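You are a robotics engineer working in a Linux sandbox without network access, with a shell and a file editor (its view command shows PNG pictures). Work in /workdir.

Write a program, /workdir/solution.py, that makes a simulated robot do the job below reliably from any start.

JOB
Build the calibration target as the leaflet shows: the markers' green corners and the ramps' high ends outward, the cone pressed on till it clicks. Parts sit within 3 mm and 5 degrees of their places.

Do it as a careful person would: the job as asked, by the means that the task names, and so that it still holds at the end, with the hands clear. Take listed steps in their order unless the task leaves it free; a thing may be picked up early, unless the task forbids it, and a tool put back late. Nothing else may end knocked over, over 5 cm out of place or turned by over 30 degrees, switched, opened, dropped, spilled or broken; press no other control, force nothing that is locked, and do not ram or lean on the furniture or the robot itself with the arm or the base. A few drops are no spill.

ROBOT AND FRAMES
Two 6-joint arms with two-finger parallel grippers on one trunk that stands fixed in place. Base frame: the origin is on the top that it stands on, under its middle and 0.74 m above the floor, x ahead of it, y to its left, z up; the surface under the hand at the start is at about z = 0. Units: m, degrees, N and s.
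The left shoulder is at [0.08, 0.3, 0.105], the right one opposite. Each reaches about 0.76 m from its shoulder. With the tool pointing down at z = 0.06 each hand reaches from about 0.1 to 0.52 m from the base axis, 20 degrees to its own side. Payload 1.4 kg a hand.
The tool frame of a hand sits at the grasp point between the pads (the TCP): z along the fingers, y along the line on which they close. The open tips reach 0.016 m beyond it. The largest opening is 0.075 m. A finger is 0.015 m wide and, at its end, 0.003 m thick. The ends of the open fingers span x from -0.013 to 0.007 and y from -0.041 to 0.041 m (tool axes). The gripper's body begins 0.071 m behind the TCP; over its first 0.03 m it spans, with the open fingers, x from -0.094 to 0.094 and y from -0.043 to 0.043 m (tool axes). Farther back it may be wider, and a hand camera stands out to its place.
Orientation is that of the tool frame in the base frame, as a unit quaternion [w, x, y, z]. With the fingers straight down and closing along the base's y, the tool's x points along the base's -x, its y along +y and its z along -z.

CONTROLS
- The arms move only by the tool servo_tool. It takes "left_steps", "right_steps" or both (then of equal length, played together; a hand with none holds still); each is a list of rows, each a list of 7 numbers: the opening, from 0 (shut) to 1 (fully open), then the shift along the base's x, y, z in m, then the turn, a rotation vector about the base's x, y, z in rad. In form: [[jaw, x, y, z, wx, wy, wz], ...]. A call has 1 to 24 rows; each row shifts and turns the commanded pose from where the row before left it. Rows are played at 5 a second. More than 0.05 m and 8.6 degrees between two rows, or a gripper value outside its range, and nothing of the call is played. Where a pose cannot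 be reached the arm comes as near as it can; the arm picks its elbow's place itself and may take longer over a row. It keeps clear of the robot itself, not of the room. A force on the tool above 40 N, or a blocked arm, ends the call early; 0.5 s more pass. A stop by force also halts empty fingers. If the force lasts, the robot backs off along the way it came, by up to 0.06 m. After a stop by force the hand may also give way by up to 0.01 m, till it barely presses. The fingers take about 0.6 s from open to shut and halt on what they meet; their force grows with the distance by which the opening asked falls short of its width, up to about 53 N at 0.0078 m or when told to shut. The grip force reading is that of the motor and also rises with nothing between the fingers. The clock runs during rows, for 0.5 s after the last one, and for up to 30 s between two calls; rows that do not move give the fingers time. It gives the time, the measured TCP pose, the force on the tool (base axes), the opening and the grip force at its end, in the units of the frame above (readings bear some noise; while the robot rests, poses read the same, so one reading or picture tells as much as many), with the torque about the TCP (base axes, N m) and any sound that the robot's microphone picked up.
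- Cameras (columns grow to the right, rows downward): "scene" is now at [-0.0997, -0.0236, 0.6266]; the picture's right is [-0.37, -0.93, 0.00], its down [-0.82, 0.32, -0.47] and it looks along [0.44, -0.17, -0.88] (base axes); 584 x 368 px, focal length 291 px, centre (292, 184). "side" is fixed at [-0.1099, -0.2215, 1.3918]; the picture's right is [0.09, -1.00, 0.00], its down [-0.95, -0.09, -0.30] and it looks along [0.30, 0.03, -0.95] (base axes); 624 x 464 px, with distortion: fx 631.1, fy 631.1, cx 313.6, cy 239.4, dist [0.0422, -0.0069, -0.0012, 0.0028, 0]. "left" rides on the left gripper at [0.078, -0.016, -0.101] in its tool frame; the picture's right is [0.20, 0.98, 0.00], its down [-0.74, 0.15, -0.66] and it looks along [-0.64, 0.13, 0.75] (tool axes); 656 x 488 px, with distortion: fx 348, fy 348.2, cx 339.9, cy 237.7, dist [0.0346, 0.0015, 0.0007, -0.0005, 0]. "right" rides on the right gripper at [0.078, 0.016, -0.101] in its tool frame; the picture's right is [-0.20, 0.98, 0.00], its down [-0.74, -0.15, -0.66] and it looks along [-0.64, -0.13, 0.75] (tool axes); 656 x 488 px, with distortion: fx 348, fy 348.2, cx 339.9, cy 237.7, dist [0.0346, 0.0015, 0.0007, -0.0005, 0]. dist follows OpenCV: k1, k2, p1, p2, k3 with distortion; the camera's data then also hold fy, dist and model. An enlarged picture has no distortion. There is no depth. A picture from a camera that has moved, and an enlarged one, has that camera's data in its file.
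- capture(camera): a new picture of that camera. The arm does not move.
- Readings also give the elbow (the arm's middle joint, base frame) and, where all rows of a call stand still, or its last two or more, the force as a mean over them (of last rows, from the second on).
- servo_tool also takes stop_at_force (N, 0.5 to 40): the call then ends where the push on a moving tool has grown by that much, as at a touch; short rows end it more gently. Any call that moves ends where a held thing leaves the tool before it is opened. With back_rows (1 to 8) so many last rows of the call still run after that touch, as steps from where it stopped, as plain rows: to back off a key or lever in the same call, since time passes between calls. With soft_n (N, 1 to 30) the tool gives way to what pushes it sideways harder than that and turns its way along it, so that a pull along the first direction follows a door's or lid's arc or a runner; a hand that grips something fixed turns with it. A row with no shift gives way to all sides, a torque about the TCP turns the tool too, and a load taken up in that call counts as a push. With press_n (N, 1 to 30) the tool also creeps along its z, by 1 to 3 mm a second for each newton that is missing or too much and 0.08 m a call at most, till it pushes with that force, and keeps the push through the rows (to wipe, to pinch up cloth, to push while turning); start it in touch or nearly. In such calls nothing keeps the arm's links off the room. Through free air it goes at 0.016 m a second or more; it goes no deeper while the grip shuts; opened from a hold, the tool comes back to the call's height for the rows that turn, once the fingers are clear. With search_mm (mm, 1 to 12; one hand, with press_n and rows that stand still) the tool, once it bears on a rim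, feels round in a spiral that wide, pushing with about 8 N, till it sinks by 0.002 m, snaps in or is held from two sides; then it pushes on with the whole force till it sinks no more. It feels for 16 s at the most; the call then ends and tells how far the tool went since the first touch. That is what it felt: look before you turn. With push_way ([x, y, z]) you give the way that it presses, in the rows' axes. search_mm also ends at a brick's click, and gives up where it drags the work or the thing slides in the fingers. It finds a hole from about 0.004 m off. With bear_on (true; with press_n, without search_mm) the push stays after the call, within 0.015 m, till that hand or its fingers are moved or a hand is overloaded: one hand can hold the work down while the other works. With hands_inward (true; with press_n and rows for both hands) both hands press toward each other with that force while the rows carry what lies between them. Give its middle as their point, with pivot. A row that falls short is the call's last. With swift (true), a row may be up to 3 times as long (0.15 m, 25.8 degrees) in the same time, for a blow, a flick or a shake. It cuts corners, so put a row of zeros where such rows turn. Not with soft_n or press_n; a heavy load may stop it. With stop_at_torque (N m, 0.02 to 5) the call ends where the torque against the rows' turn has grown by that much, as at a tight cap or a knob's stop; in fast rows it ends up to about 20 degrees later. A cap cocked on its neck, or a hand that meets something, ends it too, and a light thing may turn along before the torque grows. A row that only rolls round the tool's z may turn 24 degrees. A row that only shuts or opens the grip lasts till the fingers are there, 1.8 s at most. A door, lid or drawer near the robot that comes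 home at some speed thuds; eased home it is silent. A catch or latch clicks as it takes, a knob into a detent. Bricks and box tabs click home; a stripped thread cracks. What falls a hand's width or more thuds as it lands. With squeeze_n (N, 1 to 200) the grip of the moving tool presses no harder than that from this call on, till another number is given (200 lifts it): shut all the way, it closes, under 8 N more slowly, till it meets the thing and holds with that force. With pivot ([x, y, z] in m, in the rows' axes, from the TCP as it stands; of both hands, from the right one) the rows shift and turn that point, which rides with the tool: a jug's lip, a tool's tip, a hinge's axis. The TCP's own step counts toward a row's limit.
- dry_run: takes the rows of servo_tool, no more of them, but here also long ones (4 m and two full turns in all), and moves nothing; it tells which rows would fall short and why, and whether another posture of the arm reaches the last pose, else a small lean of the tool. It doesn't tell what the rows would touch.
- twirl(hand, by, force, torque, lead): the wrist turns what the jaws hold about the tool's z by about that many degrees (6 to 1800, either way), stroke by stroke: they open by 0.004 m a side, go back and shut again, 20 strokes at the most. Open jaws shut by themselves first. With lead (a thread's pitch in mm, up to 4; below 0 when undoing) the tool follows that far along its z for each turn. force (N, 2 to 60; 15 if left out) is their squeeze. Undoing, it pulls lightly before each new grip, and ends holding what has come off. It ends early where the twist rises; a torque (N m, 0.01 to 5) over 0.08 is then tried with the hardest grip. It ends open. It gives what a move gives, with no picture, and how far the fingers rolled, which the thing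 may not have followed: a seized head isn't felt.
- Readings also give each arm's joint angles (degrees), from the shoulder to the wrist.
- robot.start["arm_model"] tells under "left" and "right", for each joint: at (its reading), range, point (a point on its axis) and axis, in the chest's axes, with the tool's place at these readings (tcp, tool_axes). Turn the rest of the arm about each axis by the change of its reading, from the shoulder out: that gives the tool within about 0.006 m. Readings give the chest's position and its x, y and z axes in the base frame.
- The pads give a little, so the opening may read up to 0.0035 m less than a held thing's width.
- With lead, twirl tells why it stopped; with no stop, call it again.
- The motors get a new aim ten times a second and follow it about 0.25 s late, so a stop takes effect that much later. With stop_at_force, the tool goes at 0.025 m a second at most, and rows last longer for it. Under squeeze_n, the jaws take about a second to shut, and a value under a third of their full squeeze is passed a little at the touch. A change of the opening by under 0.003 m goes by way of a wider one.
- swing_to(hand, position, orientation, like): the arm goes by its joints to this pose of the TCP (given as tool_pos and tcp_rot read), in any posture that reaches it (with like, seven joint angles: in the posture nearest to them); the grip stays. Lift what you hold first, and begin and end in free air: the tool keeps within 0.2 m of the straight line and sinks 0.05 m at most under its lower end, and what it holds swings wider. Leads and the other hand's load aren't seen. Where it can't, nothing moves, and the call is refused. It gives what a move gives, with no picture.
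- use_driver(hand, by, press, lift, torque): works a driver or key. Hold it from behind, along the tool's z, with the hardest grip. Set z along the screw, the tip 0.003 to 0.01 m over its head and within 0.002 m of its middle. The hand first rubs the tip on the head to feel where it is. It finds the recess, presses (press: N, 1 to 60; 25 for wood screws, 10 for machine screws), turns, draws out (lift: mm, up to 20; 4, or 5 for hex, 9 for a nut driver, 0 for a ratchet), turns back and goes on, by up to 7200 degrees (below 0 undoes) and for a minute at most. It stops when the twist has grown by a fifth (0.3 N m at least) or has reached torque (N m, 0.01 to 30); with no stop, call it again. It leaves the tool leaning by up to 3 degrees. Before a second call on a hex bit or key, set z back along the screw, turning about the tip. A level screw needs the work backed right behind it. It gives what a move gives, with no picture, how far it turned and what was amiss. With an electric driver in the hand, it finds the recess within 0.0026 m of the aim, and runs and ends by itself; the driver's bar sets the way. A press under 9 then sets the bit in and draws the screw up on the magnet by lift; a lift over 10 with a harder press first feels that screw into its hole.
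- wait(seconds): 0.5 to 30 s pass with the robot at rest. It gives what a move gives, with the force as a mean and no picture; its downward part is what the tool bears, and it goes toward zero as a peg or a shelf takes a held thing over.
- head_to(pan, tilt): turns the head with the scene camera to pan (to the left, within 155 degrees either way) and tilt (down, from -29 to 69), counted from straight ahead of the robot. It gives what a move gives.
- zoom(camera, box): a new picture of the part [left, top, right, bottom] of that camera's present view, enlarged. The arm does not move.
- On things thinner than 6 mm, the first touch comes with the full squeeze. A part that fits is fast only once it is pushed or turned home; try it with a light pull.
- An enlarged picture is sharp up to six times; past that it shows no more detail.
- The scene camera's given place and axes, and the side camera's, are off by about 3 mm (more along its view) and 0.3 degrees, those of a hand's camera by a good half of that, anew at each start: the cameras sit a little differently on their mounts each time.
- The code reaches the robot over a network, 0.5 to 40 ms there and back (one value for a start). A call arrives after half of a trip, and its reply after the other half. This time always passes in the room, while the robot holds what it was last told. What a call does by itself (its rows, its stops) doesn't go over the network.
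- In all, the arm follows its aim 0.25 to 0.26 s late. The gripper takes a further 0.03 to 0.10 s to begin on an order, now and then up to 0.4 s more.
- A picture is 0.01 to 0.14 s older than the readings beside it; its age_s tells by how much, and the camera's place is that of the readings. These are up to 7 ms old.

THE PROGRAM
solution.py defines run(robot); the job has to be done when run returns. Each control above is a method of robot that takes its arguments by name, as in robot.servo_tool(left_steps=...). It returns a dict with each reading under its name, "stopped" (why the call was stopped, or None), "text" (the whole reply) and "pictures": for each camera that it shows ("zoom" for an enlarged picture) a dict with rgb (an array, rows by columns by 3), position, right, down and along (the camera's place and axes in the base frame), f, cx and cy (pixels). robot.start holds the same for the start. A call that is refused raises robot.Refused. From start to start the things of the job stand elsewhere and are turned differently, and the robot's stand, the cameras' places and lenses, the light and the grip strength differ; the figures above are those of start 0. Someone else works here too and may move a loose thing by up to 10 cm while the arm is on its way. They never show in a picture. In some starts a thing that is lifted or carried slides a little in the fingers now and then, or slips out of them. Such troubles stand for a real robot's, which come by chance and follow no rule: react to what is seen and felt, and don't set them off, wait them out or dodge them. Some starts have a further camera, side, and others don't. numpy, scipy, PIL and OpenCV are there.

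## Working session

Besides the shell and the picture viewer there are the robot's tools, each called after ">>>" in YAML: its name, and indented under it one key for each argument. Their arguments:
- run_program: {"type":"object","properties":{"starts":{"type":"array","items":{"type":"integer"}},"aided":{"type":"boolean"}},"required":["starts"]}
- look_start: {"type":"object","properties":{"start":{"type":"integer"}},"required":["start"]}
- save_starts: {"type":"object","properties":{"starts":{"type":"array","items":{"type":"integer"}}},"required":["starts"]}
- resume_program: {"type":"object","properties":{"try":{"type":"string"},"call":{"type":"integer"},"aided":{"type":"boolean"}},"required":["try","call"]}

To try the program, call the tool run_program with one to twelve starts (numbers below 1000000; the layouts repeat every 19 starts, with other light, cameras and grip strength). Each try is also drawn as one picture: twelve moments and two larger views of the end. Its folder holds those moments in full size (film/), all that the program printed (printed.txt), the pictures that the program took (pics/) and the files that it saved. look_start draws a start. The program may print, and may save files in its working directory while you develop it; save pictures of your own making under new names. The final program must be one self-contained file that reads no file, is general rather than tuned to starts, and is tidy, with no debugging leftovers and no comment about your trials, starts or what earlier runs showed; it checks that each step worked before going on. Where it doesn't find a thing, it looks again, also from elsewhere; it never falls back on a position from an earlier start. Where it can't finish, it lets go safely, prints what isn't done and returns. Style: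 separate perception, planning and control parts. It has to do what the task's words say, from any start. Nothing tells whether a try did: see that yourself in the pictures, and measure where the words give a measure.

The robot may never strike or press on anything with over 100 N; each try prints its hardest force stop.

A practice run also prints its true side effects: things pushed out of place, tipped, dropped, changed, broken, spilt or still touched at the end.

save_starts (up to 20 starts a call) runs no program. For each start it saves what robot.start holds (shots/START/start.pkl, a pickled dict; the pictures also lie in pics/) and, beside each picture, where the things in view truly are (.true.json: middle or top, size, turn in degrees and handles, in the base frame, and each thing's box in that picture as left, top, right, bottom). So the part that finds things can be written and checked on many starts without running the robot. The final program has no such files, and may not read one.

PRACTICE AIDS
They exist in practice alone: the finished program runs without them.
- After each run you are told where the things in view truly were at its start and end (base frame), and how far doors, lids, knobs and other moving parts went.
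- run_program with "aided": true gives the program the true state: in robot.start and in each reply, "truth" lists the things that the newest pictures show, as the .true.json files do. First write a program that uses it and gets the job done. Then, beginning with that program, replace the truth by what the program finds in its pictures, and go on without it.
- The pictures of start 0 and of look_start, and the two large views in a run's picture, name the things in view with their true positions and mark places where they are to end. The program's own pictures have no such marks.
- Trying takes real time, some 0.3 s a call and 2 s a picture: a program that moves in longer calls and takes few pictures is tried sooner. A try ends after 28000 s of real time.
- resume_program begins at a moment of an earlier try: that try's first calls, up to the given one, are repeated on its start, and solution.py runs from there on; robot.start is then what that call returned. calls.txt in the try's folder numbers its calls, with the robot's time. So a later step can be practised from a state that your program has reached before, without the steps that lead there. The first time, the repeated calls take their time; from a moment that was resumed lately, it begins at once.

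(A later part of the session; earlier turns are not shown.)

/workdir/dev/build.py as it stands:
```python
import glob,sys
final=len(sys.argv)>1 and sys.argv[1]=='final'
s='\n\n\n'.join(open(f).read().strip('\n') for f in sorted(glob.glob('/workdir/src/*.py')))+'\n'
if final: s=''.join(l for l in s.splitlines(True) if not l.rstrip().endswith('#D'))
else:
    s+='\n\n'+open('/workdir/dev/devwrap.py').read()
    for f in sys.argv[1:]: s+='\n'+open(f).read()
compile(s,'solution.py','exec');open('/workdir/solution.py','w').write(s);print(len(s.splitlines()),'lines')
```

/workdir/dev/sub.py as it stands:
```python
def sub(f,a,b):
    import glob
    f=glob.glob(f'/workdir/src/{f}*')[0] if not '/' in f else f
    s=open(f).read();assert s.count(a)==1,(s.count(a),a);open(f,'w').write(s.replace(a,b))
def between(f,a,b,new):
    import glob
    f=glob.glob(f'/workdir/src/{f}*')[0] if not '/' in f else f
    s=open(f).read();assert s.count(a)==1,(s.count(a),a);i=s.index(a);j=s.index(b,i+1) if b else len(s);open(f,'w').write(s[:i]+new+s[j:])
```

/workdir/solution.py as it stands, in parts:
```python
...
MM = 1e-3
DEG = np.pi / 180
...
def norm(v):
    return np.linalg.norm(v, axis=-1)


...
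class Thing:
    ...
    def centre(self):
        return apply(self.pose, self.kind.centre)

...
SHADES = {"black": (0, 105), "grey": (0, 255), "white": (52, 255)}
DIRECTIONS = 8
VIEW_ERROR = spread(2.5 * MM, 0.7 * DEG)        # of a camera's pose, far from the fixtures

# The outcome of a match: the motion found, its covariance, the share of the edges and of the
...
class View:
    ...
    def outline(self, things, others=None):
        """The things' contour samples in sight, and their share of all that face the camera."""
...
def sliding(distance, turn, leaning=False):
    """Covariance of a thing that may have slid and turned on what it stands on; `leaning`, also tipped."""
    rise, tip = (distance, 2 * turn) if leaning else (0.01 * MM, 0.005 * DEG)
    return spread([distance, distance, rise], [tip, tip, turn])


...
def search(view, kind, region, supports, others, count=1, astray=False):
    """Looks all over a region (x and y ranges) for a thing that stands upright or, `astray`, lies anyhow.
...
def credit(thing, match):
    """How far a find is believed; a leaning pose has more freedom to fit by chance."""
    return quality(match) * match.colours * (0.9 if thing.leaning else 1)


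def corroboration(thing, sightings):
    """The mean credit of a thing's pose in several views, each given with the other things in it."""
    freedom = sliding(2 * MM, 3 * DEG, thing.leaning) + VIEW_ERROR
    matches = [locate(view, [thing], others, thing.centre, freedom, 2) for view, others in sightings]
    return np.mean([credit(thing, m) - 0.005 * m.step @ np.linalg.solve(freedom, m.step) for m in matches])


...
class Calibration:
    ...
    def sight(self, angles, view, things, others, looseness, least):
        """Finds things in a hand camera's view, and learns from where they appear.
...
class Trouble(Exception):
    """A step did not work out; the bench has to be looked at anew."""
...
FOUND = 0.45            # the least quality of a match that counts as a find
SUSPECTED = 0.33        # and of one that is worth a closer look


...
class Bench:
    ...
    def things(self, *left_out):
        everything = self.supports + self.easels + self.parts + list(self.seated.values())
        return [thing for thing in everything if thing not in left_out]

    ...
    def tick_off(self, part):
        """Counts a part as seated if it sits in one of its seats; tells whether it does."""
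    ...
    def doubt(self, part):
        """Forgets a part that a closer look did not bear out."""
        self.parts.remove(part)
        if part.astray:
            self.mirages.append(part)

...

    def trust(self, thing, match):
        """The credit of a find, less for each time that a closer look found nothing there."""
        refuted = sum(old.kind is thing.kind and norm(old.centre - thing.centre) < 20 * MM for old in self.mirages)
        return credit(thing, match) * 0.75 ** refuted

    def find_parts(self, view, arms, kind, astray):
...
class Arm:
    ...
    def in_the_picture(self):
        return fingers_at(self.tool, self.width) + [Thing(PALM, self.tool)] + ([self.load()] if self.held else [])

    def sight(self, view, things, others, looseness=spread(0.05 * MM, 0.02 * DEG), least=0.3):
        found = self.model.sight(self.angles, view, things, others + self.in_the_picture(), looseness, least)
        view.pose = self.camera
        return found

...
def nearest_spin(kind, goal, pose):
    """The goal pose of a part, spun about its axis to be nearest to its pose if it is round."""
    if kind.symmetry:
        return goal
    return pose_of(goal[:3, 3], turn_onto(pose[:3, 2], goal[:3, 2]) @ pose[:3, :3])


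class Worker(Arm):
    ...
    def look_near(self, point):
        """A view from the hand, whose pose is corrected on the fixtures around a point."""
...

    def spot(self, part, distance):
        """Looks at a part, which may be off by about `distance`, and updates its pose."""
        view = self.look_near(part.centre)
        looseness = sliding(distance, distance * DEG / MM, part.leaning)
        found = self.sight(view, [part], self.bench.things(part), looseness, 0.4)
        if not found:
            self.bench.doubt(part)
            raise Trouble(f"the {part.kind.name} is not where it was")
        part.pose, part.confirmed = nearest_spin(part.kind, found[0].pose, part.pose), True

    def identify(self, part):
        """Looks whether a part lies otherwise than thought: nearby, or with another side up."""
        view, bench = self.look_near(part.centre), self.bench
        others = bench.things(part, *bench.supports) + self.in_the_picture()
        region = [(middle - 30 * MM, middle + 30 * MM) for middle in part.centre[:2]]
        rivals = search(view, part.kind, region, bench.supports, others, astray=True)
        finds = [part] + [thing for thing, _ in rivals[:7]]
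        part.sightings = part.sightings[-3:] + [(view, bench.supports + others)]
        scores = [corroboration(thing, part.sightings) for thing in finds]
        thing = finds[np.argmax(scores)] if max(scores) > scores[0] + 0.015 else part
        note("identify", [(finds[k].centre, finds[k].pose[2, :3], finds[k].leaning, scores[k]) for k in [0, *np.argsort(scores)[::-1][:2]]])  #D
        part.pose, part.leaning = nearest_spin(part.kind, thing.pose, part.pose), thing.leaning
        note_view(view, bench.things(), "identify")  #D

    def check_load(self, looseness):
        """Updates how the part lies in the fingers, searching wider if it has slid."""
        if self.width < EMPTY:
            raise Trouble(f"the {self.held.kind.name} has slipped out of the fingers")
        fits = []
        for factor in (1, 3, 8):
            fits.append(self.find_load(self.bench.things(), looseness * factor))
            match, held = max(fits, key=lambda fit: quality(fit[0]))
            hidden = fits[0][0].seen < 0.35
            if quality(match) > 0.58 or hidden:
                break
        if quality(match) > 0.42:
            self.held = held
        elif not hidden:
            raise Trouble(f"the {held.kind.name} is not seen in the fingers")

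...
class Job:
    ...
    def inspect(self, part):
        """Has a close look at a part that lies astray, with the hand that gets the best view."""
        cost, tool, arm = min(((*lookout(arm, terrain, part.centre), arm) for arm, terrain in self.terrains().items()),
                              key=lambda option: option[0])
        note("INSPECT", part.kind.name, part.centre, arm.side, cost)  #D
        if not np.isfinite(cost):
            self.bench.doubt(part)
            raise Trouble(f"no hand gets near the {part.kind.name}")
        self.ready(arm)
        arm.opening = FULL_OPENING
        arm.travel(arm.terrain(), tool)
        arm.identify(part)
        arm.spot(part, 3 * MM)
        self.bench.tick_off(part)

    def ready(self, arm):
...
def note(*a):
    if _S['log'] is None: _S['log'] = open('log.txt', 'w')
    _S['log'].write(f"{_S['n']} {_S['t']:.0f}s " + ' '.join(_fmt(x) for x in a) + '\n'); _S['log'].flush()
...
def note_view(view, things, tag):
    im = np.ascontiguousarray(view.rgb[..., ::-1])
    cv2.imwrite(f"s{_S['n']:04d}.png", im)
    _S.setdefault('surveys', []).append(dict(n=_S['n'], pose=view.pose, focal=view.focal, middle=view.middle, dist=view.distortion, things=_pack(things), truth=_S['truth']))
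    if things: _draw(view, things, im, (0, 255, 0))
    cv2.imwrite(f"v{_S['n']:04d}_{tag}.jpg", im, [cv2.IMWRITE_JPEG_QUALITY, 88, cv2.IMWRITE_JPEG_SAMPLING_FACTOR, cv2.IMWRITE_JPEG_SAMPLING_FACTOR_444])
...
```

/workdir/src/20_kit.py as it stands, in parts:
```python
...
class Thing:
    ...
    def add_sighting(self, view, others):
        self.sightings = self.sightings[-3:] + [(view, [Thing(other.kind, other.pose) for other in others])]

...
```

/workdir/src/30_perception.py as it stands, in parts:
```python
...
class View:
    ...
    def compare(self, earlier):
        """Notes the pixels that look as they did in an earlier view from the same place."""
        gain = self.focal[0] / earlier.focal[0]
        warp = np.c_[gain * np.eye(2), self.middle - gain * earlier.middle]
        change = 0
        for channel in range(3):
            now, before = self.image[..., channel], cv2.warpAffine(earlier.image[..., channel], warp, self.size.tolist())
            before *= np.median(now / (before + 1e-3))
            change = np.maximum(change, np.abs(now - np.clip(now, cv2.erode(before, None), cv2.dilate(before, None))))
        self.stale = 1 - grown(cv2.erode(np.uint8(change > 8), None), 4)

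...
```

```bash
cd /workdir && grep -h -B1 -A3 "identify" runs/01[345]*/log.txt | grep -E "INSPECT|identify" | sed -E 's/array\(//g' | cut -c1-260 | head -90
```

```text
66 112s identify [[[0.388 -0.5594 0.006] [0. 0. 1.00] False 0.76] [[0.388 -0.5594 0.006] [0. 0. 1.00] False 0.76] [[0.3872 -0.5584 0.0054] [0.0203 -0.0199 1.00] True 0.6951]]
69 119s identify [[[0.387 -0.5582 0.006] [-0. -0. 1.00] False 0.76] [[0.3873 -0.5578 0.006] [0. 0. 1.00] False 0.76] [[0.387 -0.5582 0.006] [-0. -0. 1.00] False 0.76]]
521 618s identify [[[0.2843 -0.3148 0.0341] [0.061 0.0004 1.00] True 0.78] [[0.2846 -0.315 0.036] [0. 0. 1.00] False 0.85] [[0.2843 -0.3148 0.0341] [0.061 0.0004 1.00] True 0.78]]
129 194s identify [[[0.3621 0.1665 0.006] [0. 0. 1.00] False 0.83] [[0.3617 0.1709 0.006] [0. 0. 1.00] False 0.83] [[0.3621 0.1665 0.006] [0. 0. 1.00] False 0.83]]
132 202s identify [[[0.3618 0.1691 0.006] [-0. 0. 1.00] False 0.80] [[0.3618 0.1691 0.006] [-0. 0. 1.00] False 0.80] [[0.3619 0.1631 0.0056] [0. 0. 1.00] False 0.80]]
492 612s identify [[[0.2246 -0.4245 0.0193] [0. 0. 1.00] False 0.75] [[0.2246 -0.4245 0.0193] [0. 0. 1.00] False 0.75] [[0.2248 -0.4245 0.0193] [0. 0. 1.00] False 0.75]]
495 637s identify [[[0.225 -0.4249 0.0193] [0. 0. 1.00] False 0.75] [[0.225 -0.4249 0.0193] [0. 0. 1.00] False 0.75] [[0.2246 -0.4237 0.0193] [0. 0. 1.00] False 0.75]]
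148 198s identify [[[0.3927 -0.3361 0.006] [0. 0. 1.00] False 0.83] [[0.3933 -0.3363 0.0056] [0. 0. 1.00] False 0.83] [[0.3927 -0.3361 0.006] [0. 0. 1.00] False 0.83]]
151 208s identify [[[0.393 -0.3362 0.006] [-0. 0. 1.00] False 0.84] [[0.393 -0.3362 0.006] [-0. 0. 1.00] False 0.84] [[0.3929 -0.336 0.006] [0. 0. 1.00] False 0.84]]
84 125s identify [[[0.3976 -0.4867 0.006] [0. 0. 1.00] False 0.76] [[0.3976 -0.4867 0.006] [0. 0. 1.00] False 0.76] [[0.3976 -0.4866 0.0039] [0.0187 -0.0063 1.00] True 0.696]]
87 135s identify [[[0.3971 -0.4854 0.006] [-0. -0. 1.00] False 0.79] [[0.3971 -0.4854 0.006] [-0. -0. 1.00] False 0.79] [[0.3975 -0.4837 0.0056] [0. 0. 1.00] False 0.79]]
396 549s identify [[[0.1449 -0.3838 0.0146] [0.0076 0.0071 -1.00] True 0.6354] [[0.1457 -0.3851 0.0124] [-0. 0. -1.00] False 0.699] [[0.1457 -0.3851 0.0124] [-0. 0. -1.00] False 0.6763]]
399 581s identify [[[0.1458 -0.3857 0.0124] [-0. -0. -1.00] False 0.71] [[0.1458 -0.3857 0.0124] [-0. -0. -1.00] False 0.71] [[0.1459 -0.385 0.0124] [-0. 0. -1.00] False 0.71]]
463 719s identify [[[0.39 0.21 0.0212] [-0.98 0. -0.2079] False 0.1285] [[0.39 0.2084 0.019] [-1.00 0. 0.] False 0.5323] [[0.3882 0.208 0.0243] [-0.87 -0.4915 -0.0487] True 0.5048]]
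466 750s identify [[[0.3885 0.2093 0.019] [-1.00 -0. 0.] False 0.638] [[0.3923 0.2038 0.019] [-1.00 0. 0.] False 0.6598] [[0.3885 0.2093 0.019] [-1.00 -0. 0.] False 0.638]]
469 781s identify [[[0.3937 0.2052 0.019] [-1.00 0. -0.] False 0.6983] [[0.3931 0.2049 0.019] [-1.00 0. 0.] False 0.6991] [[0.3937 0.2052 0.019] [-1.00 0. -0.] False 0.6983]]
497 838s identify [[[0.3 0.24 0.0131] [-0.6494 0. 0.76] False 0.72] [[0.3017 0.2396 0.0131] [-0.6494 0. 0.76] False 0.72] [[0.3 0.24 0.0131] [-0.6494 0. 0.76] False 0.72]]
500 857s identify [[[0.3017 0.2395 0.0131] [-0.6494 0. 0.76] False 0.71] [[0.3017 0.2395 0.0131] [-0.6494 0. 0.76] False 0.71] [[0.3012 0.239 0.0131] [-0.6494 0. 0.76] False 0.71]]
375 507s identify [[[0.2262 -0.495 0.0193] [0. 0. 1.00] False 0.72] [[0.2278 -0.4952 0.0193] [0. 0. 1.00] False 0.72] [[0.2262 -0.495 0.0193] [0. 0. 1.00] False 0.72]]
378 530s identify [[[0.2278 -0.495 0.0193] [0. -0. 1.00] False 0.73] [[0.2278 -0.495 0.0193] [0. -0. 1.00] False 0.73] [[0.2264 -0.4945 0.0193] [0. 0. 1.00] False 0.73]]
449 582s identify [[[0.42 -0.45 0.0214] [0. 0. 1.00] False -0.0961] [[0.4024 -0.4796 0.0188] [-1.00 0. 0.] False 0.6998] [[0.3956 -0.4712 0.0225] [0.73 0.5084 0.4639] True 0.4519]]
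452 612s identify [[[0.4029 -0.4791 0.0188] [-1.00 0. 0.] False 0.6499] [[0.4019 -0.4798 0.0188] [-1.00 0. 0.] False 0.6519] [[0.4029 -0.4791 0.0188] [-1.00 0. 0.] False 0.6499]]
483 668s identify [[[0.42 -0.51 0.0199] [-0.6494 0. 0.76] False 0.75] [[0.4222 -0.5095 0.0199] [-0.6494 0. 0.76] False 0.76] [[0.42 -0.51 0.0199] [-0.6494 0. 0.76] False 0.75]]
486 688s identify [[[0.4221 -0.5079 0.0199] [-0.6494 -0. 0.76] False 0.79] [[0.4221 -0.5079 0.0199] [-0.6494 -0. 0.76] False 0.79] [[0.4209 -0.5085 0.0199] [-0.6494 0. 0.76] False 0.79]]
516 776s identify [[[0.2852 -0.0308 0.0186] [-0.3212 -0.95 -0.0276] True 0.73] [[0.2852 -0.0308 0.0186] [-0.3212 -0.95 -0.0276] True 0.73] [[0.2851 -0.0308 0.0189] [-0.3026 -0.95 -0.0078] True 0.72]]
519 806s identify [[[0.285 -0.0308 0.019] [-0.3074 -0.95 -0.0155] True 0.74] [[0.2849 -0.0307 0.0185] [-0.3058 -0.95 -0.011] True 0.74] [[0.285 -0.0308 0.019] [-0.3074 -0.95 -0.0155] True 0.74]]
551 862s identify [[[0.42 -0.6 0.0139] [0. -1.00 -0.] False 0.83] [[0.42 -0.6006 0.0139] [0. -1.00 -0.] False 0.84] [[0.42 -0.6 0.0139] [0. -1.00 -0.] False 0.83]]
554 892s identify [[[0.4207 -0.6014 0.0139] [-0. -1.00 -0.] False 0.75] [[0.4207 -0.6014 0.0139] [-0. -1.00 -0.] False 0.75] [[0.4222 -0.6007 0.0139] [0. -1.00 -0.] False 0.75]]
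585 940s identify [[[0.42 -0.6 0.0214] [0. 0. 1.00] False 0.80] [[0.424 -0.6041 0.0214] [0. 0. 1.00] False 0.82] [[0.42 -0.6 0.0214] [0. 0. 1.00] False 0.80]]
588 960s identify [[[0.4249 -0.6042 0.0214] [0. -0. 1.00] False 0.86] [[0.4234 -0.6042 0.0214] [0. 0. 1.00] False 0.86] [[0.4249 -0.6042 0.0214] [0. -0. 1.00] False 0.86]]
612 1024s identify [[[0.4229 -0.6366 0.0139] [0. -1.00 -0.] False 0.83] [[0.4229 -0.6366 0.0139] [0. -1.00 -0.] False 0.83] [[0.4202 -0.6354 0.0139] [0. -1.00 -0.] False 0.83]]
615 1055s identify [[[0.4201 -0.6352 0.0139] [0. -1.00 0.] False 0.83] [[0.421 -0.6355 0.0139] [0. -1.00 -0.] False 0.83] [[0.4201 -0.6352 0.0139] [0. -1.00 0.] False 0.83]]
664 1150s identify [[[0.2203 -0.5687 0.0284] [0. 0. 1.00] False 0.72] [[0.2205 -0.5678 0.0284] [0. 0. 1.00] False 0.72] [[0.2203 -0.5687 0.0284] [0. 0. 1.00] False 0.72]]
665 1150s INSPECT ramp block [0.42 -0.6 0.0251] right 2.76
667 1164s identify [[[0.42 -0.6 0.0251] [0. -0.682 -0.73] False 0.0564] [[0.421 -0.6091 0.0139] [0. -1.00 -0.] False 0.79] [[0.428 -0.6018 0.0224] [0.5763 0.77 0.2695] True 0.5132]]
670 1190s identify [[[0.4201 -0.6084 0.0139] [-0. -1.00 -0.] False 0.77] [[0.4213 -0.6093 0.0139] [0. -1.00 -0.] False 0.77] [[0.4201 -0.6084 0.0139] [-0. -1.00 -0.] False 0.77]]
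702 1236s identify [[[0.42 -0.6 0.0139] [0. -1.00 -0.] False 0.84] [[0.4213 -0.6004 0.0139] [0. -1.00 -0.] False 0.84] [[0.42 -0.6 0.0139] [0. -1.00 -0.] False 0.84]]
705 1260s identify [[[0.4212 -0.5988 0.0139] [-0. -1.00 -0.] False 0.79] [[0.4212 -0.5988 0.0139] [-0. -1.00 -0.] False 0.79] [[0.4204 -0.6005 0.0139] [0. -1.00 -0.] False 0.79]]
738 1308s identify [[[0.42 -0.6 0.0214] [0. 0. 1.00] False 0.83] [[0.4216 -0.6021 0.0214] [0. 0. 1.00] False 0.83] [[0.42 -0.6 0.0214] [0. 0. 1.00] False 0.83]]
741 1328s identify [[[0.4224 -0.602 0.0214] [0. -0. 1.00] False 0.87] [[0.4224 -0.602 0.0214] [0. -0. 1.00] False 0.87] [[0.4215 -0.6022 0.0214] [0. 0. 1.00] False 0.87]]
830 1441s identify [[[0.2209 -0.5682 0.0284] [-0. 0. 1.00] False 0.78] [[0.2199 -0.5679 0.0284] [0. 0. 1.00] False 0.78] [[0.2209 -0.5682 0.0284] [-0. 0. 1.00] False 0.78]]
108 176s identify [[[0.4068 0.1812 0.006] [0. 0. 1.00] False 0.87] [[0.407 0.1818 0.006] [0. 0. 1.00] False 0.87] [[0.4068 0.1812 0.006] [0. 0. 1.00] False 0.87]]
111 187s identify [[[0.4072 0.1811 0.006] [0. 0. 1.00] False 0.86] [[0.4081 0.1809 0.0056] [0. 0. 1.00] False 0.86] [[0.4072 0.1811 0.006] [0. 0. 1.00] False 0.86]]
357 449s identify [[[0.2285 -0.4973 0.0194] [0. 0. 1.00] False 0.6981] [[0.229 -0.4975 0.0194] [0. 0. 1.00] False 0.6994] [[0.2285 -0.4973 0.0194] [0. 0. 1.00] False 0.6981]]
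360 472s identify [[[0.2291 -0.4977 0.0193] [0. 0. 1.00] False 0.72] [[0.2291 -0.4977 0.0193] [0. 0. 1.00] False 0.72] [[0.2291 -0.4958 0.0194] [0. 0. 1.00] False 0.72]]
55 118s identify [[[0.3029 -0.1958 0.0354] [-0.99 0. -0.1219] False 0.593] [[0.3025 -0.1958 0.0354] [-0.99 0. -0.1219] False 0.5946] [[0.3029 -0.1958 0.0354] [-0.99 0. -0.1219] False 0.593]]
58 134s identify [[[0.3028 -0.196 0.0354] [-0.99 -0.0004 -0.1219] False 0.5958] [[0.3023 -0.195 0.0354] [-0.99 0. -0.1219] False 0.5958] [[0.3028 -0.196 0.0354] [-0.99 -0.0004 -0.1219] False 0.5958]]
213 335s identify [[[0.4227 0.1906 0.0162] [0. 0. 1.00] False 0.6367] [[0.4245 0.194 0.0158] [0. 0. 1.00] False 0.648] [[0.4227 0.1906 0.0162] [0. 0. 1.00] False 0.6367]]
216 344s identify [[[0.4219 0.193 0.0161] [0. 0. 1.00] False 0.6674] [[0.425 0.1908 0.0159] [0. 0. 1.00] False 0.6841] [[0.4219 0.193 0.0161] [0. 0. 1.00] False 0.6674]]
354 540s identify [[[0.3254 0.0107 0.0141] [-1.00 0. -0.0436] False 0.6404] [[0.3247 0.0109 0.0141] [-1.00 0. -0.0436] False 0.6431] [[0.3254 0.0107 0.0141] [-1.00 0. -0.0436] False 0.6404]]
359 568s identify [[[0.3249 0.0111 0.0141] [-1.00 -0.0004 -0.0436] False 0.6475] [[0.3249 0.0094 0.0141] [-1.00 0. -0.0436] False 0.6488] [[0.3249 0.0111 0.0141] [-1.00 -0.0004 -0.0436] False 0.6475]]
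388 632s identify [[[0.3581 -0.1581 0.0397] [-1.00 0. -0.0436] False 0.71] [[0.3581 -0.1581 0.0397] [-1.00 0. -0.0436] False 0.71] [[0.3567 -0.1575 0.0397] [-1.00 0. -0.0436] False 0.71]]
392 651s identify [[[0.3572 -0.1575 0.0397] [-1.00 -0. -0.0436] False 0.6837] [[0.3566 -0.1575 0.0397] [-1.00 0. -0.0436] False 0.6839] [[0.3572 -0.1575 0.0397] [-1.00 -0. -0.0436] False 0.6837]]
457 746s identify [[[0.2633 -0.1268 0.0397] [-0.99 0. -0.1132] False 0.6599] [[0.2631 -0.1271 0.0397] [-0.99 0. -0.1132] False 0.6602] [[0.2633 -0.1268 0.0397] [-0.99 0. -0.1132] False 0.6599]]
460 756s identify [[[0.2636 -0.1268 0.0397] [-0.99 -0.0004 -0.1132] False 0.6633] [[0.2636 -0.1268 0.0397] [-0.99 -0.0004 -0.1132] False 0.6633] [[0.2632 -0.1267 0.0397] [-0.99 0. -0.1132] False 0.6632]]
484 792s identify [[[0.45 -0.27 0.0141] [-0.99 0. -0.1132] False 0.5866] [[0.4488 -0.2686 0.0141] [-0.99 0. -0.1132] False 0.5897] [[0.45 -0.27 0.0141] [-0.99 0. -0.1132] False 0.5866]]
487 804s identify [[[0.4484 -0.2679 0.0141] [-0.99 0.0019 -0.1132] False 0.592] [[0.449 -0.2693 0.0141] [-0.99 0. -0.1132] False 0.5925] [[0.4484 -0.2679 0.0141] [-0.99 0.0019 -0.1132] False 0.592]]
627 983s identify [[[0.5106 -0.2298 0.019] [0. 1.00 0.] False 0.5421] [[0.5106 -0.2298 0.019] [0. 1.00 0.] False 0.5421] [[0.5071 -0.2296 0.019] [0. 1.00 0.] False 0.532]]
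630 1015s identify [[[0.5066 -0.2303 0.019] [0. 1.00 -0.] False 0.5304] [[0.5092 -0.2308 0.019] [0. 1.00 0.] False 0.59] [[0.5066 -0.2303 0.019] [0. 1.00 -0.] False 0.5304]]
677 1084s identify [[[0.42 0.12 0.0131] [0. 0.6494 0.76] False 0.6304] [[0.4233 0.1188 0.0131] [0. 0.6494 0.76] False 0.6379] [[0.42 0.12 0.0131] [0. 0.6494 0.76] False 0.6304]]
680 1101s identify [[[0.4226 0.1195 0.0131] [0. 0.6494 0.76] False 0.6177] [[0.4214 0.1188 0.0131] [0. 0.6494 0.76] False 0.6216] [[0.4226 0.1195 0.0131] [0. 0.6494 0.76] False 0.6177]]
743 1228s identify [[[0.3487 -0.0009 0.0431] [-0.79 0.6094 -0.025] True 0.3602] [[0.3487 -0.0009 0.0431] [-0.79 0.6094 -0.025] True 0.3602] [[0.3466 -0.0085 0.0414] [-0.44 -0.88 -0.1668] True 0.3144]]
746 1269s identify [[[0.3488 -0.0089 0.0416] [-0.82 0.5623 -0.0874] True 0.2677] [[0.345 0.0092 0.0413] [-0.91 0.0909 -0.3946] True 0.3685] [[0.3451 0.0092 0.041] [-0.0897 -0.91 -0.3943] True 0.3581]]
751 1323s identify [[[0.345 0.0096 0.0412] [-0.91 0.0856 -0.3947] True 0.278] [[0.345 0.0096 0.0412] [-0.91 0.0856 -0.3947] True 0.278] [[0.3278 0.0101 0.0303] [-0. 0. -1.00] False 0.192]]
767 1390s identify [[[0.3474 0.0337 0.0439] [-0.82 0.5694 -0.0871] True 0.3779] [[0.3474 0.0337 0.0439] [-0.82 0.5694 -0.0871] True 0.3779] [[0.3648 0.0396 0.0224] [-0.595 -0.78 0.1974] True 0.3096]]
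783 1435s identify [[[0.3473 0.0336 0.0455] [-0.607 -0.79 -0.0903] True 0.3602] [[0.3473 0.0336 0.0455] [-0.607 -0.79 -0.0903] True 0.3602] [[0.3611 0.0297 0.0387] [-0.77 -0.203 0.6033] True 0.279]]
825 1514s identify [[[0.2671 -0.5606 0.0319] [0. 1.00 0.] False 0.74] [[0.2671 -0.5606 0.0319] [0. 1.00 0.] False 0.74] [[0.2669 -0.5584 0.0319] [0. 1.00 0.] False 0.74]]
828 1541s identify [[[0.2673 -0.5598 0.0319] [0. 1.00 -0.] False 0.75] [[0.2673 -0.5598 0.0319] [0. 1.00 -0.] False 0.75] [[0.2664 -0.5597 0.0319] [0. 1.00 0.] False 0.75]]
859 1594s identify [[[0.45 -0.18 0.0139] [0. 1.00 0.] False 0.75] [[0.45 -0.18 0.0139] [0. 1.00 0.] False 0.75] [[0.4488 -0.1792 0.0139] [0. 1.00 0.] False 0.75]]
862 1618s identify [[[0.4487 -0.1791 0.0139] [-0. 1.00 -0.] False 0.72] [[0.4483 -0.1786 0.0139] [0. 1.00 0.] False 0.72] [[0.4487 -0.1791 0.0139] [-0. 1.00 -0.] False 0.72]]
892 1675s identify [[[0.42 -0.45 0.0214] [0. 0. 1.00] False 0.86] [[0.4183 -0.45 0.0214] [0. 0. 1.00] False 0.86] [[0.42 -0.45 0.0214] [0. 0. 1.00] False 0.86]]
895 1696s identify [[[0.4188 -0.4497 0.0214] [0. -0. 1.00] False 0.89] [[0.4175 -0.4512 0.0214] [0. 0. 1.00] False 0.89] [[0.4188 -0.4497 0.0214] [0. -0. 1.00] False 0.89]]
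995 1812s identify [[[0.2926 -0.447 0.0193] [0. 0. 1.00] False 0.3289] [[0.2993 -0.4364 0.0463] [-0.84 -0.1893 0.5073] True 0.3993] [[0.3039 -0.4439 0.0385] [0.3581 -0.78 0.5069] True 0.34]]
998 1842s identify [[[0.2988 -0.4366 0.048] [-0.84 -0.1866 0.5123] True 0.3205] [[0.2988 -0.4366 0.048] [-0.84 -0.1866 0.5123] True 0.3205] [[0.3047 -0.4163 0.0325] [0.0325 -0.3358 -0.94] True 0.313]]
1001 1872s identify [[[0.3057 -0.4365 0.0509] [-0.92 -0.1933 0.3439] True 0.322] [[0.3057 -0.4365 0.0509] [-0.92 -0.1933 0.3439] True 0.322] [[0.2927 -0.4164 0.054] [0.417 -0.78 -0.4592] True 0.3209]]
1023 1908s identify [[[0.2379 -0.4569 0.0193] [0. 0. 1.00] False 0.6346] [[0.2327 -0.4498 0.0303] [0. 0. 1.00] False 0.6771] [[0.2329 -0.4501 0.0193] [0. 0. 1.00] False 0.641]]
1026 1921s identify [[[0.2327 -0.4501 0.0303] [0. 0. 1.00] False 0.6537] [[0.2327 -0.4501 0.0303] [0. 0. 1.00] False 0.6537] [[0.2329 -0.4496 0.0303] [0. 0. 1.00] False 0.6534]]
1078 2021s identify [[[0.2547 -0.4638 0.0368] [-1.00 0. 0.] False 0.6721] [[0.2546 -0.4632 0.0368] [-1.00 0. 0.] False 0.6737] [[0.2547 -0.4638 0.0368] [-1.00 0. 0.] False 0.6721]]
1081 2051s identify [[[0.2546 -0.4637 0.0368] [-1.00 -0. 0.] False 0.6548] [[0.2546 -0.4637 0.0368] [-1.00 -0. 0.] False 0.6548] [[0.2544 -0.4631 0.0368] [-1.00 0. 0.] False 0.6528]]
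1117 2114s identify [[[0.45 -0.3 0.0199] [-0.6494 0. 0.76] False 0.83] [[0.4519 -0.2994 0.0199] [-0.6494 0. 0.76] False 0.84] [[0.45 -0.3 0.0199] [-0.6494 0. 0.76] False 0.83]]
1120 2135s identify [[[0.4514 -0.3 0.0199] [-0.6494 -0. 0.76] False 0.84] [[0.4514 -0.3 0.0199] [-0.6494 -0. 0.76] False 0.84] [[0.4508 -0.3 0.0199] [-0.6494 0. 0.76] False 0.84]]
55 119s identify [[[0.3207 -0.1576 0.0354] [-0.99 0. -0.1219] False 0.5924] [[0.3207 -0.1576 0.0354] [-0.99 0. -0.1219] False 0.5924] [[0.3208 -0.1571 0.0354] [-0.99 0. -0.1219] False 0.5902]]
58 133s identify [[[0.321 -0.1571 0.0354] [-0.99 0. -0.1219] False 0.5887] [[0.3223 -0.1534 0.0354] [-0.99 0. -0.1219] False 0.589] [[0.321 -0.1571 0.0354] [-0.99 0. -0.1219] False 0.5887]]
113 226s identify [[[0.4071 -0.4109 0.006] [0. 0. 1.00] False 0.74] [[0.3975 -0.4033 0.006] [0. 0. 1.00] False 0.78] [[0.3973 -0.4032 0.0171] [0.0029 -0.0032 1.00] True 0.77]]
131 267s identify [[[0.4071 -0.4109 0.006] [0. 0. 1.00] False 0.74] [[0.3976 -0.4034 0.006] [0. 0. 1.00] False 0.77] [[0.3974 -0.4033 0.0169] [0.0035 -0.0019 1.00] True 0.77]]
149 316s identify [[[0.3992 -0.4048 0.028] [-1.00 0. 0.] False 0.4096] [[0.3976 -0.4038 0.017] [-0.0023 -0.0059 1.00] True 0.77] [[0.3976 -0.4038 0.0169] [-0.0089 -0.0042 -1.00] True 0.76]]
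152 327s identify [[[0.3977 -0.404 0.0177] [-0.0067 0.0066 1.00] True 0.76] [[0.3977 -0.404 0.0177] [-0.0067 0.0066 1.00] True 0.76] [[0.3964 -0.4036 0.0173] [-0.0025 0.0015 1.00] True 0.76]]
206 408s identify [[[0.4164 -0.1148 0.006] [0. 0. 1.00] False 0.73] [[0.4164 -0.1148 0.006] [0. 0. 1.00] False 0.73] [[0.4165 -0.1147 0.006] [0. 0. 1.00] False 0.73]]
209 420s identify [[[0.4167 -0.1147 0.006] [-0. -0. 1.00] False 0.72] [[0.4164 -0.1148 0.006] [0. 0. 1.00] False 0.72] [[0.4167 -0.1147 0.006] [-0. -0. 1.00] False 0.72]]
235 458s identify [[[0.3925 -0.3924 0.006] [0. 0. 1.00] False 0.70] [[0.3925 -0.3924 0.006] [0. 0. 1.00] False 0.70] [[0.3922 -0.3926 0.006] [0. 0. 1.00] False 0.70]]
```

```bash
cd /workdir && python3 - <<'E'
import sys; sys.path.insert(0,'dev')
from sub import *
sub('37','''    def trust(self, thing, match):
        """The credit of a find, less for each time that a closer look found nothing there."""
        refuted = sum(old.kind is thing.kind and norm(old.centre - thing.centre) < 20 * MM for old in self.mirages)
        return credit(thing, match) * 0.75 ** refuted
''','''    def refutations(self, thing, radius):
        """How often a closer look did not bear out a find within `radius` of this one."""
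        return sum(old.kind is thing.kind and norm(old.centre - thing.centre) < radius for old in self.mirages)

    def trust(self, thing, match):
        return credit(thing, match) * 0.75 ** self.refutations(thing, 20 * MM)
''')
sub('37','''SUSPECTED = 0.33        # and of one that is worth a closer look
''','''SUSPECTED = 0.33        # of one that is worth a closer look
CORROBORATED = 0.42     # and its least mean over several views
''')
sub('30','''DIRECTIONS = 8
''','''DIRECTIONS = 8
HIDDEN = 0.35                                   # with less of its outline in sight, a view says little of a thing
''')
sub('30','''            now, before = self.image[..., channel], cv2.warpAffine(earlier.image[..., channel], warp, self.size.tolist())
''','''            now = self.image[..., channel]
            before = cv2.warpAffine(earlier.image[..., channel], warp, self.size.tolist())
''')
sub('55','fits[0][0].seen < 0.35','fits[0][0].seen < HIDDEN')
between('55','    def spot(self','    def check_load(','''    def spot(self, part, distance):
        """Looks at a part, which may be off by about `distance`, and updates its pose."""
        view, others = self.look_near(part.centre), self.bench.things(part)
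        if found := self.sight(view, [part], others, sliding(distance, distance * DEG / MM, part.leaning), 0.4):
            part.pose, part.confirmed = nearest_spin(part.kind, found[0].pose, part.pose), True
        elif not part.confirmed or view.outline([part], others + self.in_the_picture())[1] > HIDDEN:
            self.bench.doubt(part)
            raise Trouble(f"the {part.kind.name} is not where it was")

    def identify(self, part):
        """Looks whether a part lies otherwise than thought, or nearby; tells whether the views agree on it."""
        view, bench = self.look_near(part.centre), self.bench
        others = bench.things(part, *bench.supports) + self.in_the_picture()
        region = [(middle - 30 * MM, middle + 30 * MM) for middle in part.centre[:2]]
        rivals = search(view, part.kind, region, bench.supports, others, astray=True)
        finds = [part] + [thing for thing, _ in rivals[:7]]
        part.add_sighting(view, bench.supports + others)
        scores = [corroboration(thing, part.sightings) - 0.04 * bench.refutations(thing, 5 * MM) for thing in finds]
        thing = finds[np.argmax(scores)] if max(scores) > scores[0] + 0.015 else part
        note("identify", [(finds[k].centre, finds[k].pose[2, :3], finds[k].leaning, scores[k]) for k in [0, *np.argsort(scores)[::-1][:2]]])  #D
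        part.pose, part.leaning = nearest_spin(part.kind, thing.pose, part.pose), thing.leaning
        note_view(view, bench.things(), "identify")  #D
        return max(scores) > CORROBORATED

''')
sub('60','''        arm.identify(part)
        arm.spot(part, 3 * MM)
        self.bench.tick_off(part)
''','''        if arm.identify(part):
            arm.spot(part, 3 * MM)
            self.bench.tick_off(part)
        else:
            self.bench.doubt(part)
''')
E
python3 dev/build.py final && python3 dev/unused.py; awk 'length>120' solution.py; python3 dev/build.py dev/h_drop.py
```

```text
2142 lines
local unused contour eye
2297 lines
```

>>> run_program:
  starts: [11,3,8,16]
  aided: true

```text
start 11: the program ran to its end; ended at 1892 s after 1147 calls; force stops 0; side effects: none; picture: runs/016_start11/film.png
truly, at the start (base frame, m): medium ball post middle [0.282, 0.143, 0.044], turned -90.0 degrees; short ball post middle [0.222, 0.027, 0.034], turned -90.0 degrees; short ball post middle [0.222, 0.143, 0.034], turned -90.0 degrees; tall ball post middle [0.282, 0.027, 0.054], turned -90.0 degrees; medium ball post middle [0.222, 0.085, 0.044], turned -90.0 degrees; tall ball post middle [0.282, 0.085, 0.054], turned -90.0 degrees; corner marker middle [0.226, -0.425, 0.02], turned -90.0 degrees; corner marker middle [0.226, -0.495, 0.02], turned 0.0 degrees; corner marker middle [0.298, -0.425, 0.02], turned 0.0 degrees; corner marker middle [0.298, -0.565, 0.02], turned 180.0 degrees; ramp block middle [0.226, -0.565, 0.029], turned -90.0 degrees; ramp block middle [0.298, -0.495, 0.029], turned 0.0 degrees; steel spindle middle [0.365, 0.015, 0.038], turned -90.0 degrees; large step disc middle [0.382, -0.526, 0.006],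 turned -80.0 degrees; medium step disc middle [0.454, -0.013, 0.006], turned -123.0 degrees; small step disc middle [0.394, -0.394, 0.006], turned -69.0 degrees
truly, at the end (base frame, m): medium ball post middle [0.343, -0.2, 0.052], turned -90.0 degrees; short ball post middle [0.227, -0.2, 0.042], turned -25.0 degrees; short ball post middle [0.227, -0.258, 0.042], turned 45.0 degrees; tall ball post middle [0.343, -0.258, 0.062], turned -152.0 degrees; medium ball post middle [0.01, 0.037, 0.014], turned 31.0 degrees; tall ball post middle [0.343, -0.142, 0.062], turned -120.0 degrees; corner marker middle [0.227, -0.316, 0.028], turned 0.0 degrees; corner marker middle [0.343, -0.084, 0.028], turned 179.0 degrees; corner marker middle [0.343, -0.316, 0.028], turned 90.0 degrees; corner marker middle [0.227, -0.084, 0.028], turned -90.0 degrees; ramp block middle [0.285, -0.084, 0.037], turned -90.0 degrees; ramp block middle [0.285, -0.316, 0.037], turned 89.0 degrees; steel spindle middle [0.285, -0.2, 0.046], turned 151.0 degrees; large step disc middle [0.285, -0.2, 0.036], turned -19.0 degrees; medium step disc middle [0.285, -0.2, 0.048], turned -123.0 degrees; small step disc middle [0.285, -0.2, 0.06], turned -23.0 degrees
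skipped ['blue ball post at row -1, column 1']

start 3: the program ran to its end; ended at 2550 s after 1215 calls; force stops 0; side effects: none; picture: runs/016_start3/film.png
truly, at the start (base frame, m): medium ball post middle [0.282, 0.143, 0.044], turned -90.0 degrees; short ball post middle [0.222, 0.027, 0.034], turned -90.0 degrees; short ball post middle [0.222, 0.143, 0.034], turned -90.0 degrees; tall ball post middle [0.282, 0.027, 0.054], turned -90.0 degrees; medium ball post middle [0.222, 0.085, 0.044], turned -90.0 degrees; tall ball post middle [0.282, 0.085, 0.054], turned -90.0 degrees; corner marker middle [0.226, -0.425, 0.02], turned -90.0 degrees; corner marker middle [0.226, -0.495, 0.02], turned 0.0 degrees; corner marker middle [0.298, -0.425, 0.02], turned 0.0 degrees; corner marker middle [0.298, -0.565, 0.02], turned 180.0 degrees; ramp block middle [0.226, -0.565, 0.029], turned -90.0 degrees; ramp block middle [0.298, -0.495, 0.029], turned 0.0 degrees; steel spindle middle [0.365, 0.015, 0.038], turned -90.0 degrees; large step disc middle [0.419, -0.531, 0.006], turned -81.0 degrees; medium step disc middle [0.425, 0.115, 0.006], turned -101.0 degrees; small step disc middle [0.445, -0.436, 0.006], turned -103.0 degrees
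truly, at the end (base frame, m): medium ball post middle [0.227, -0.142, 0.052], turned -136.0 degrees; short ball post middle [0.227, -0.258, 0.042], turned -90.0 degrees; short ball post middle [0.227, -0.2, 0.042], turned -165.0 degrees; tall ball post middle [0.343, -0.258, 0.062], turned -150.0 degrees; medium ball post middle [0.343, -0.2, 0.052], turned 180.0 degrees; tall ball post middle [0.343, -0.142, 0.062], turned -120.0 degrees; corner marker middle [0.343, -0.316, 0.028], turned 90.0 degrees; corner marker middle [0.227, -0.316, 0.028], turned 0.0 degrees; corner marker middle [0.343, -0.084, 0.028], turned 180.0 degrees; corner marker middle [0.389, -0.416, 0.013], turned -112.0 degrees; ramp block middle [0.412, -0.297, 0.009], turned 1.0 degrees; ramp block middle [0.285, -0.316, 0.037], turned 90.0 degrees; steel spindle middle [0.285, -0.2, 0.046], turned -101.0 degrees; large step disc middle [0.285, -0.2, 0.036], turned -21.0 degrees; medium step disc middle [0.285, -0.2, 0.048], turned -146.0 degrees; small step disc middle [0.285, -0.2, 0.06], turned -42.0 degrees
skipped ['corner marker at row -1, column 2', 'ramp block at row 0, column 2']

start 8: the program ran to its end; ended at 1885 s after 1097 calls; force stops 0; side effects: none; picture: runs/016_start8/film.png
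truly, at the start (base frame, m): medium ball post middle [0.282, 0.143, 0.044], turned -90.0 degrees; short ball post middle [0.222, 0.027, 0.034], turned -90.0 degrees; short ball post middle [0.222, 0.143, 0.034], turned -90.0 degrees; tall ball post middle [0.282, 0.027, 0.054], turned -90.0 degrees; medium ball post middle [0.222, 0.085, 0.044], turned -90.0 degrees; tall ball post middle [0.282, 0.085, 0.054], turned -90.0 degrees; corner marker middle [0.226, -0.425, 0.02], turned -90.0 degrees; corner marker middle [0.226, -0.495, 0.02], turned 0.0 degrees; corner marker middle [0.298, -0.425, 0.02], turned 0.0 degrees; corner marker middle [0.298, -0.565, 0.02], turned 180.0 degrees; ramp block middle [0.226, -0.565, 0.029], turned -90.0 degrees; ramp block middle [0.298, -0.495, 0.029], turned 0.0 degrees; steel spindle middle [0.365, 0.015, 0.038], turned -90.0 degrees; large step disc middle [0.395, -0.498, 0.006], turned -84.0 degrees; medium step disc middle [0.454, 0.025, 0.006], turned -58.0 degrees; small step disc middle [0.409, -0.419, 0.006], turned -84.0 degrees
truly, at the end (base frame, m): medium ball post middle [0.227, -0.142, 0.052], turned -120.0 degrees; short ball post middle [0.227, -0.258, 0.042], turned 57.0 degrees; short ball post middle [0.227, -0.2, 0.042], turned -164.0 degrees; tall ball post middle [0.343, -0.258, 0.062], turned -150.0 degrees; medium ball post middle [0.343, -0.2, 0.052], turned -50.0 degrees; tall ball post middle [0.343, -0.142, 0.062], turned -120.0 degrees; corner marker middle [0.227, -0.316, 0.028], turned 0.0 degrees; corner marker middle [0.343, -0.084, 0.028], turned 180.0 degrees; corner marker middle [0.343, -0.316, 0.028], turned 90.0 degrees; corner marker middle [0.227, -0.084, 0.028], turned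 -91.0 degrees; ramp block middle [0.285, -0.084, 0.037], turned -91.0 degrees; ramp block middle [0.285, -0.316, 0.037], turned 90.0 degrees; steel spindle middle [0.285, -0.2, 0.046], turned -90.0 degrees; large step disc middle [0.285, -0.2, 0.036], turned -9.0 degrees; medium step disc middle [0.285, -0.2, 0.048], turned -82.0 degrees; small step disc middle [0.285, -0.2, 0.06], turned -24.0 degrees
skipped []

start 16: the program ran to its end; ended at 2071 s after 1174 calls; force stops 0; side effects: none; picture: runs/016_start16/film.png
truly, at the start (base frame, m): medium ball post middle [0.282, 0.143, 0.044], turned -90.0 degrees; short ball post middle [0.222, 0.027, 0.034], turned -90.0 degrees; short ball post middle [0.222, 0.143, 0.034], turned -90.0 degrees; tall ball post middle [0.282, 0.027, 0.054], turned -90.0 degrees; medium ball post middle [0.222, 0.085, 0.044], turned -90.0 degrees; tall ball post middle [0.282, 0.085, 0.054], turned -90.0 degrees; corner marker middle [0.226, -0.425, 0.02], turned -90.0 degrees; corner marker middle [0.226, -0.495, 0.02], turned 0.0 degrees; corner marker middle [0.298, -0.425, 0.02], turned 0.0 degrees; corner marker middle [0.298, -0.565, 0.02], turned 180.0 degrees; ramp block middle [0.226, -0.565, 0.029], turned -90.0 degrees; ramp block middle [0.298, -0.495, 0.029], turned 0.0 degrees; steel spindle middle [0.365, 0.015, 0.038], turned -90.0 degrees; large step disc middle [0.405, -0.527, 0.006], turned -101.0 degrees; medium step disc middle [0.466, 0.049, 0.006], turned -89.0 degrees; small step disc middle [0.392, -0.389, 0.006], turned -112.0 degrees
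truly, at the end (base frame, m): medium ball post middle [0.227, -0.142, 0.052], turned -136.0 degrees; short ball post middle [0.227, -0.2, 0.042], turned 154.0 degrees; short ball post middle [0.227, -0.258, 0.042], turned 43.0 degrees; tall ball post middle [0.343, -0.258, 0.062], turned -166.0 degrees; medium ball post middle [0.343, -0.2, 0.052], turned -107.0 degrees; tall ball post middle [0.343, -0.142, 0.062], turned -88.0 degrees; corner marker middle [0.343, -0.316, 0.028], turned 90.0 degrees; corner marker middle [0.343, -0.084, 0.028], turned 180.0 degrees; corner marker middle [0.227, -0.316, 0.028], turned 0.0 degrees; corner marker middle [0.227, -0.084, 0.028], turned -90.0 degrees; ramp block middle [0.285, -0.084, 0.037], turned -91.0 degrees; ramp block middle [0.285, -0.316, 0.037], turned 90.0 degrees; steel spindle middle [0.285, -0.2, 0.046], turned -120.0 degrees; large step disc middle [0.285, -0.2, 0.036], turned -41.0 degrees; medium step disc middle [0.285, -0.2, 0.048], turned -115.0 degrees; small step disc middle [0.285, -0.2, 0.06], turned -37.0 degrees
skipped []
```

```bash
cd /workdir && python3 dev/drops.py 016 | cut -c1-220; grep -h END runs/016*/log.txt
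```

```text
== 016_start11
  35 spindle at | Pr72 Pl12 => OK
  274 cone at | Pr2 => OK
  325 red ball | Pr1 => OK
  410 blue ball | Pr3 => OK
  472 red ball | Pr1 => OK
  525 yellow ball | Pr1 unseenx3 => FAIL 703
  723 corner marker | Pr29 reach@761 inhand?@780 aside@798 Pr16 => OK
  910 ramp block | Pr8 => OK
  964 corner marker | Pr3 => OK
  1050 ramp block | Pr21 Pr3 => OK
  1147 1892s END real 3864 cpu 783 peakMB 401
== 016_start16
  103 medium step | Pr0 => OK
  152 (no drop) small step disc at row 0, column 0 | gone@152 Pr1 => OK
  178 small step | Pr1 => OK
  235 cone at | Pr5 => OK
  402 red ball | Pr86 missed@430 Pl86 missed@459 Pr82 Pr9 => OK
  577 yellow ball | Pr6 => OK
  696 corner marker | Pr3 => OK
  779 corner marker | Pr44 Pr39 Pl24 Pr13 Pr2 => OK
  999 corner marker | Pr2 => OK
  1053 ramp block | Pr54 Pr31 Pr2 => OK
  1174 2071s END real 4178 cpu 969 peakMB 378
== 016_start3
  34 spindle at | Pr1 => OK
  188 cone at | Pr2 => OK
  400 corner marker | Pr5 => OK
  454 corner marker | Pr39 inhand?@495 inhand?@529 aside@547 Pr45 inhand?@582 => FAIL 591
  614 ramp block | Pr84 Pr73 aside@685 Pr75 aside@717 Pr82 aside@749 => FAIL 753
  777 corner marker | Pr2 => OK
  848 corner marker | Pr36 Pr33 inhand?@933 Pl13 Pr2 => OK
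  1063 ramp block | Pr12 gone@1088 Pr82 Pr28 Pr2 => OK
  1215 2549s END real 5019 cpu 1433 peakMB 456
== 016_start8
  33 spindle at | Pr10 => OK
  122 medium step | Pr2 => OK
  229 cone at | Pl6 => OK
  314 yellow ball | Pr28 Pr16 => OK
  404 blue ball | Pl72 Pl12 => OK
  593 corner marker | Pr7 => OK
  648 corner marker | Pr36 Pl17 Pl6 => OK
  837 ramp block | Pr40 Pl27 Pl8 => OK
  981 corner marker | Pr1 => OK
  1035 ramp block | Pr3 => OK
  1097 1884s END real 3866 cpu 879 peakMB 400
1147 1892s END real 3864 cpu 783 peakMB 401
1174 2071s END real 4178 cpu 969 peakMB 378
1215 2549s END real 5019 cpu 1433 peakMB 456
1097 1884s END real 3866 cpu 879 peakMB 400
```

```bash
cd /workdir && python3 dev/build.py final && rm -rf src_017 && cp -r src src_017 && cp solution.py dev/final_017.py && grep -c "note" solution.py; grep -n "note" solution.py
```

```text
2142 lines
0
```

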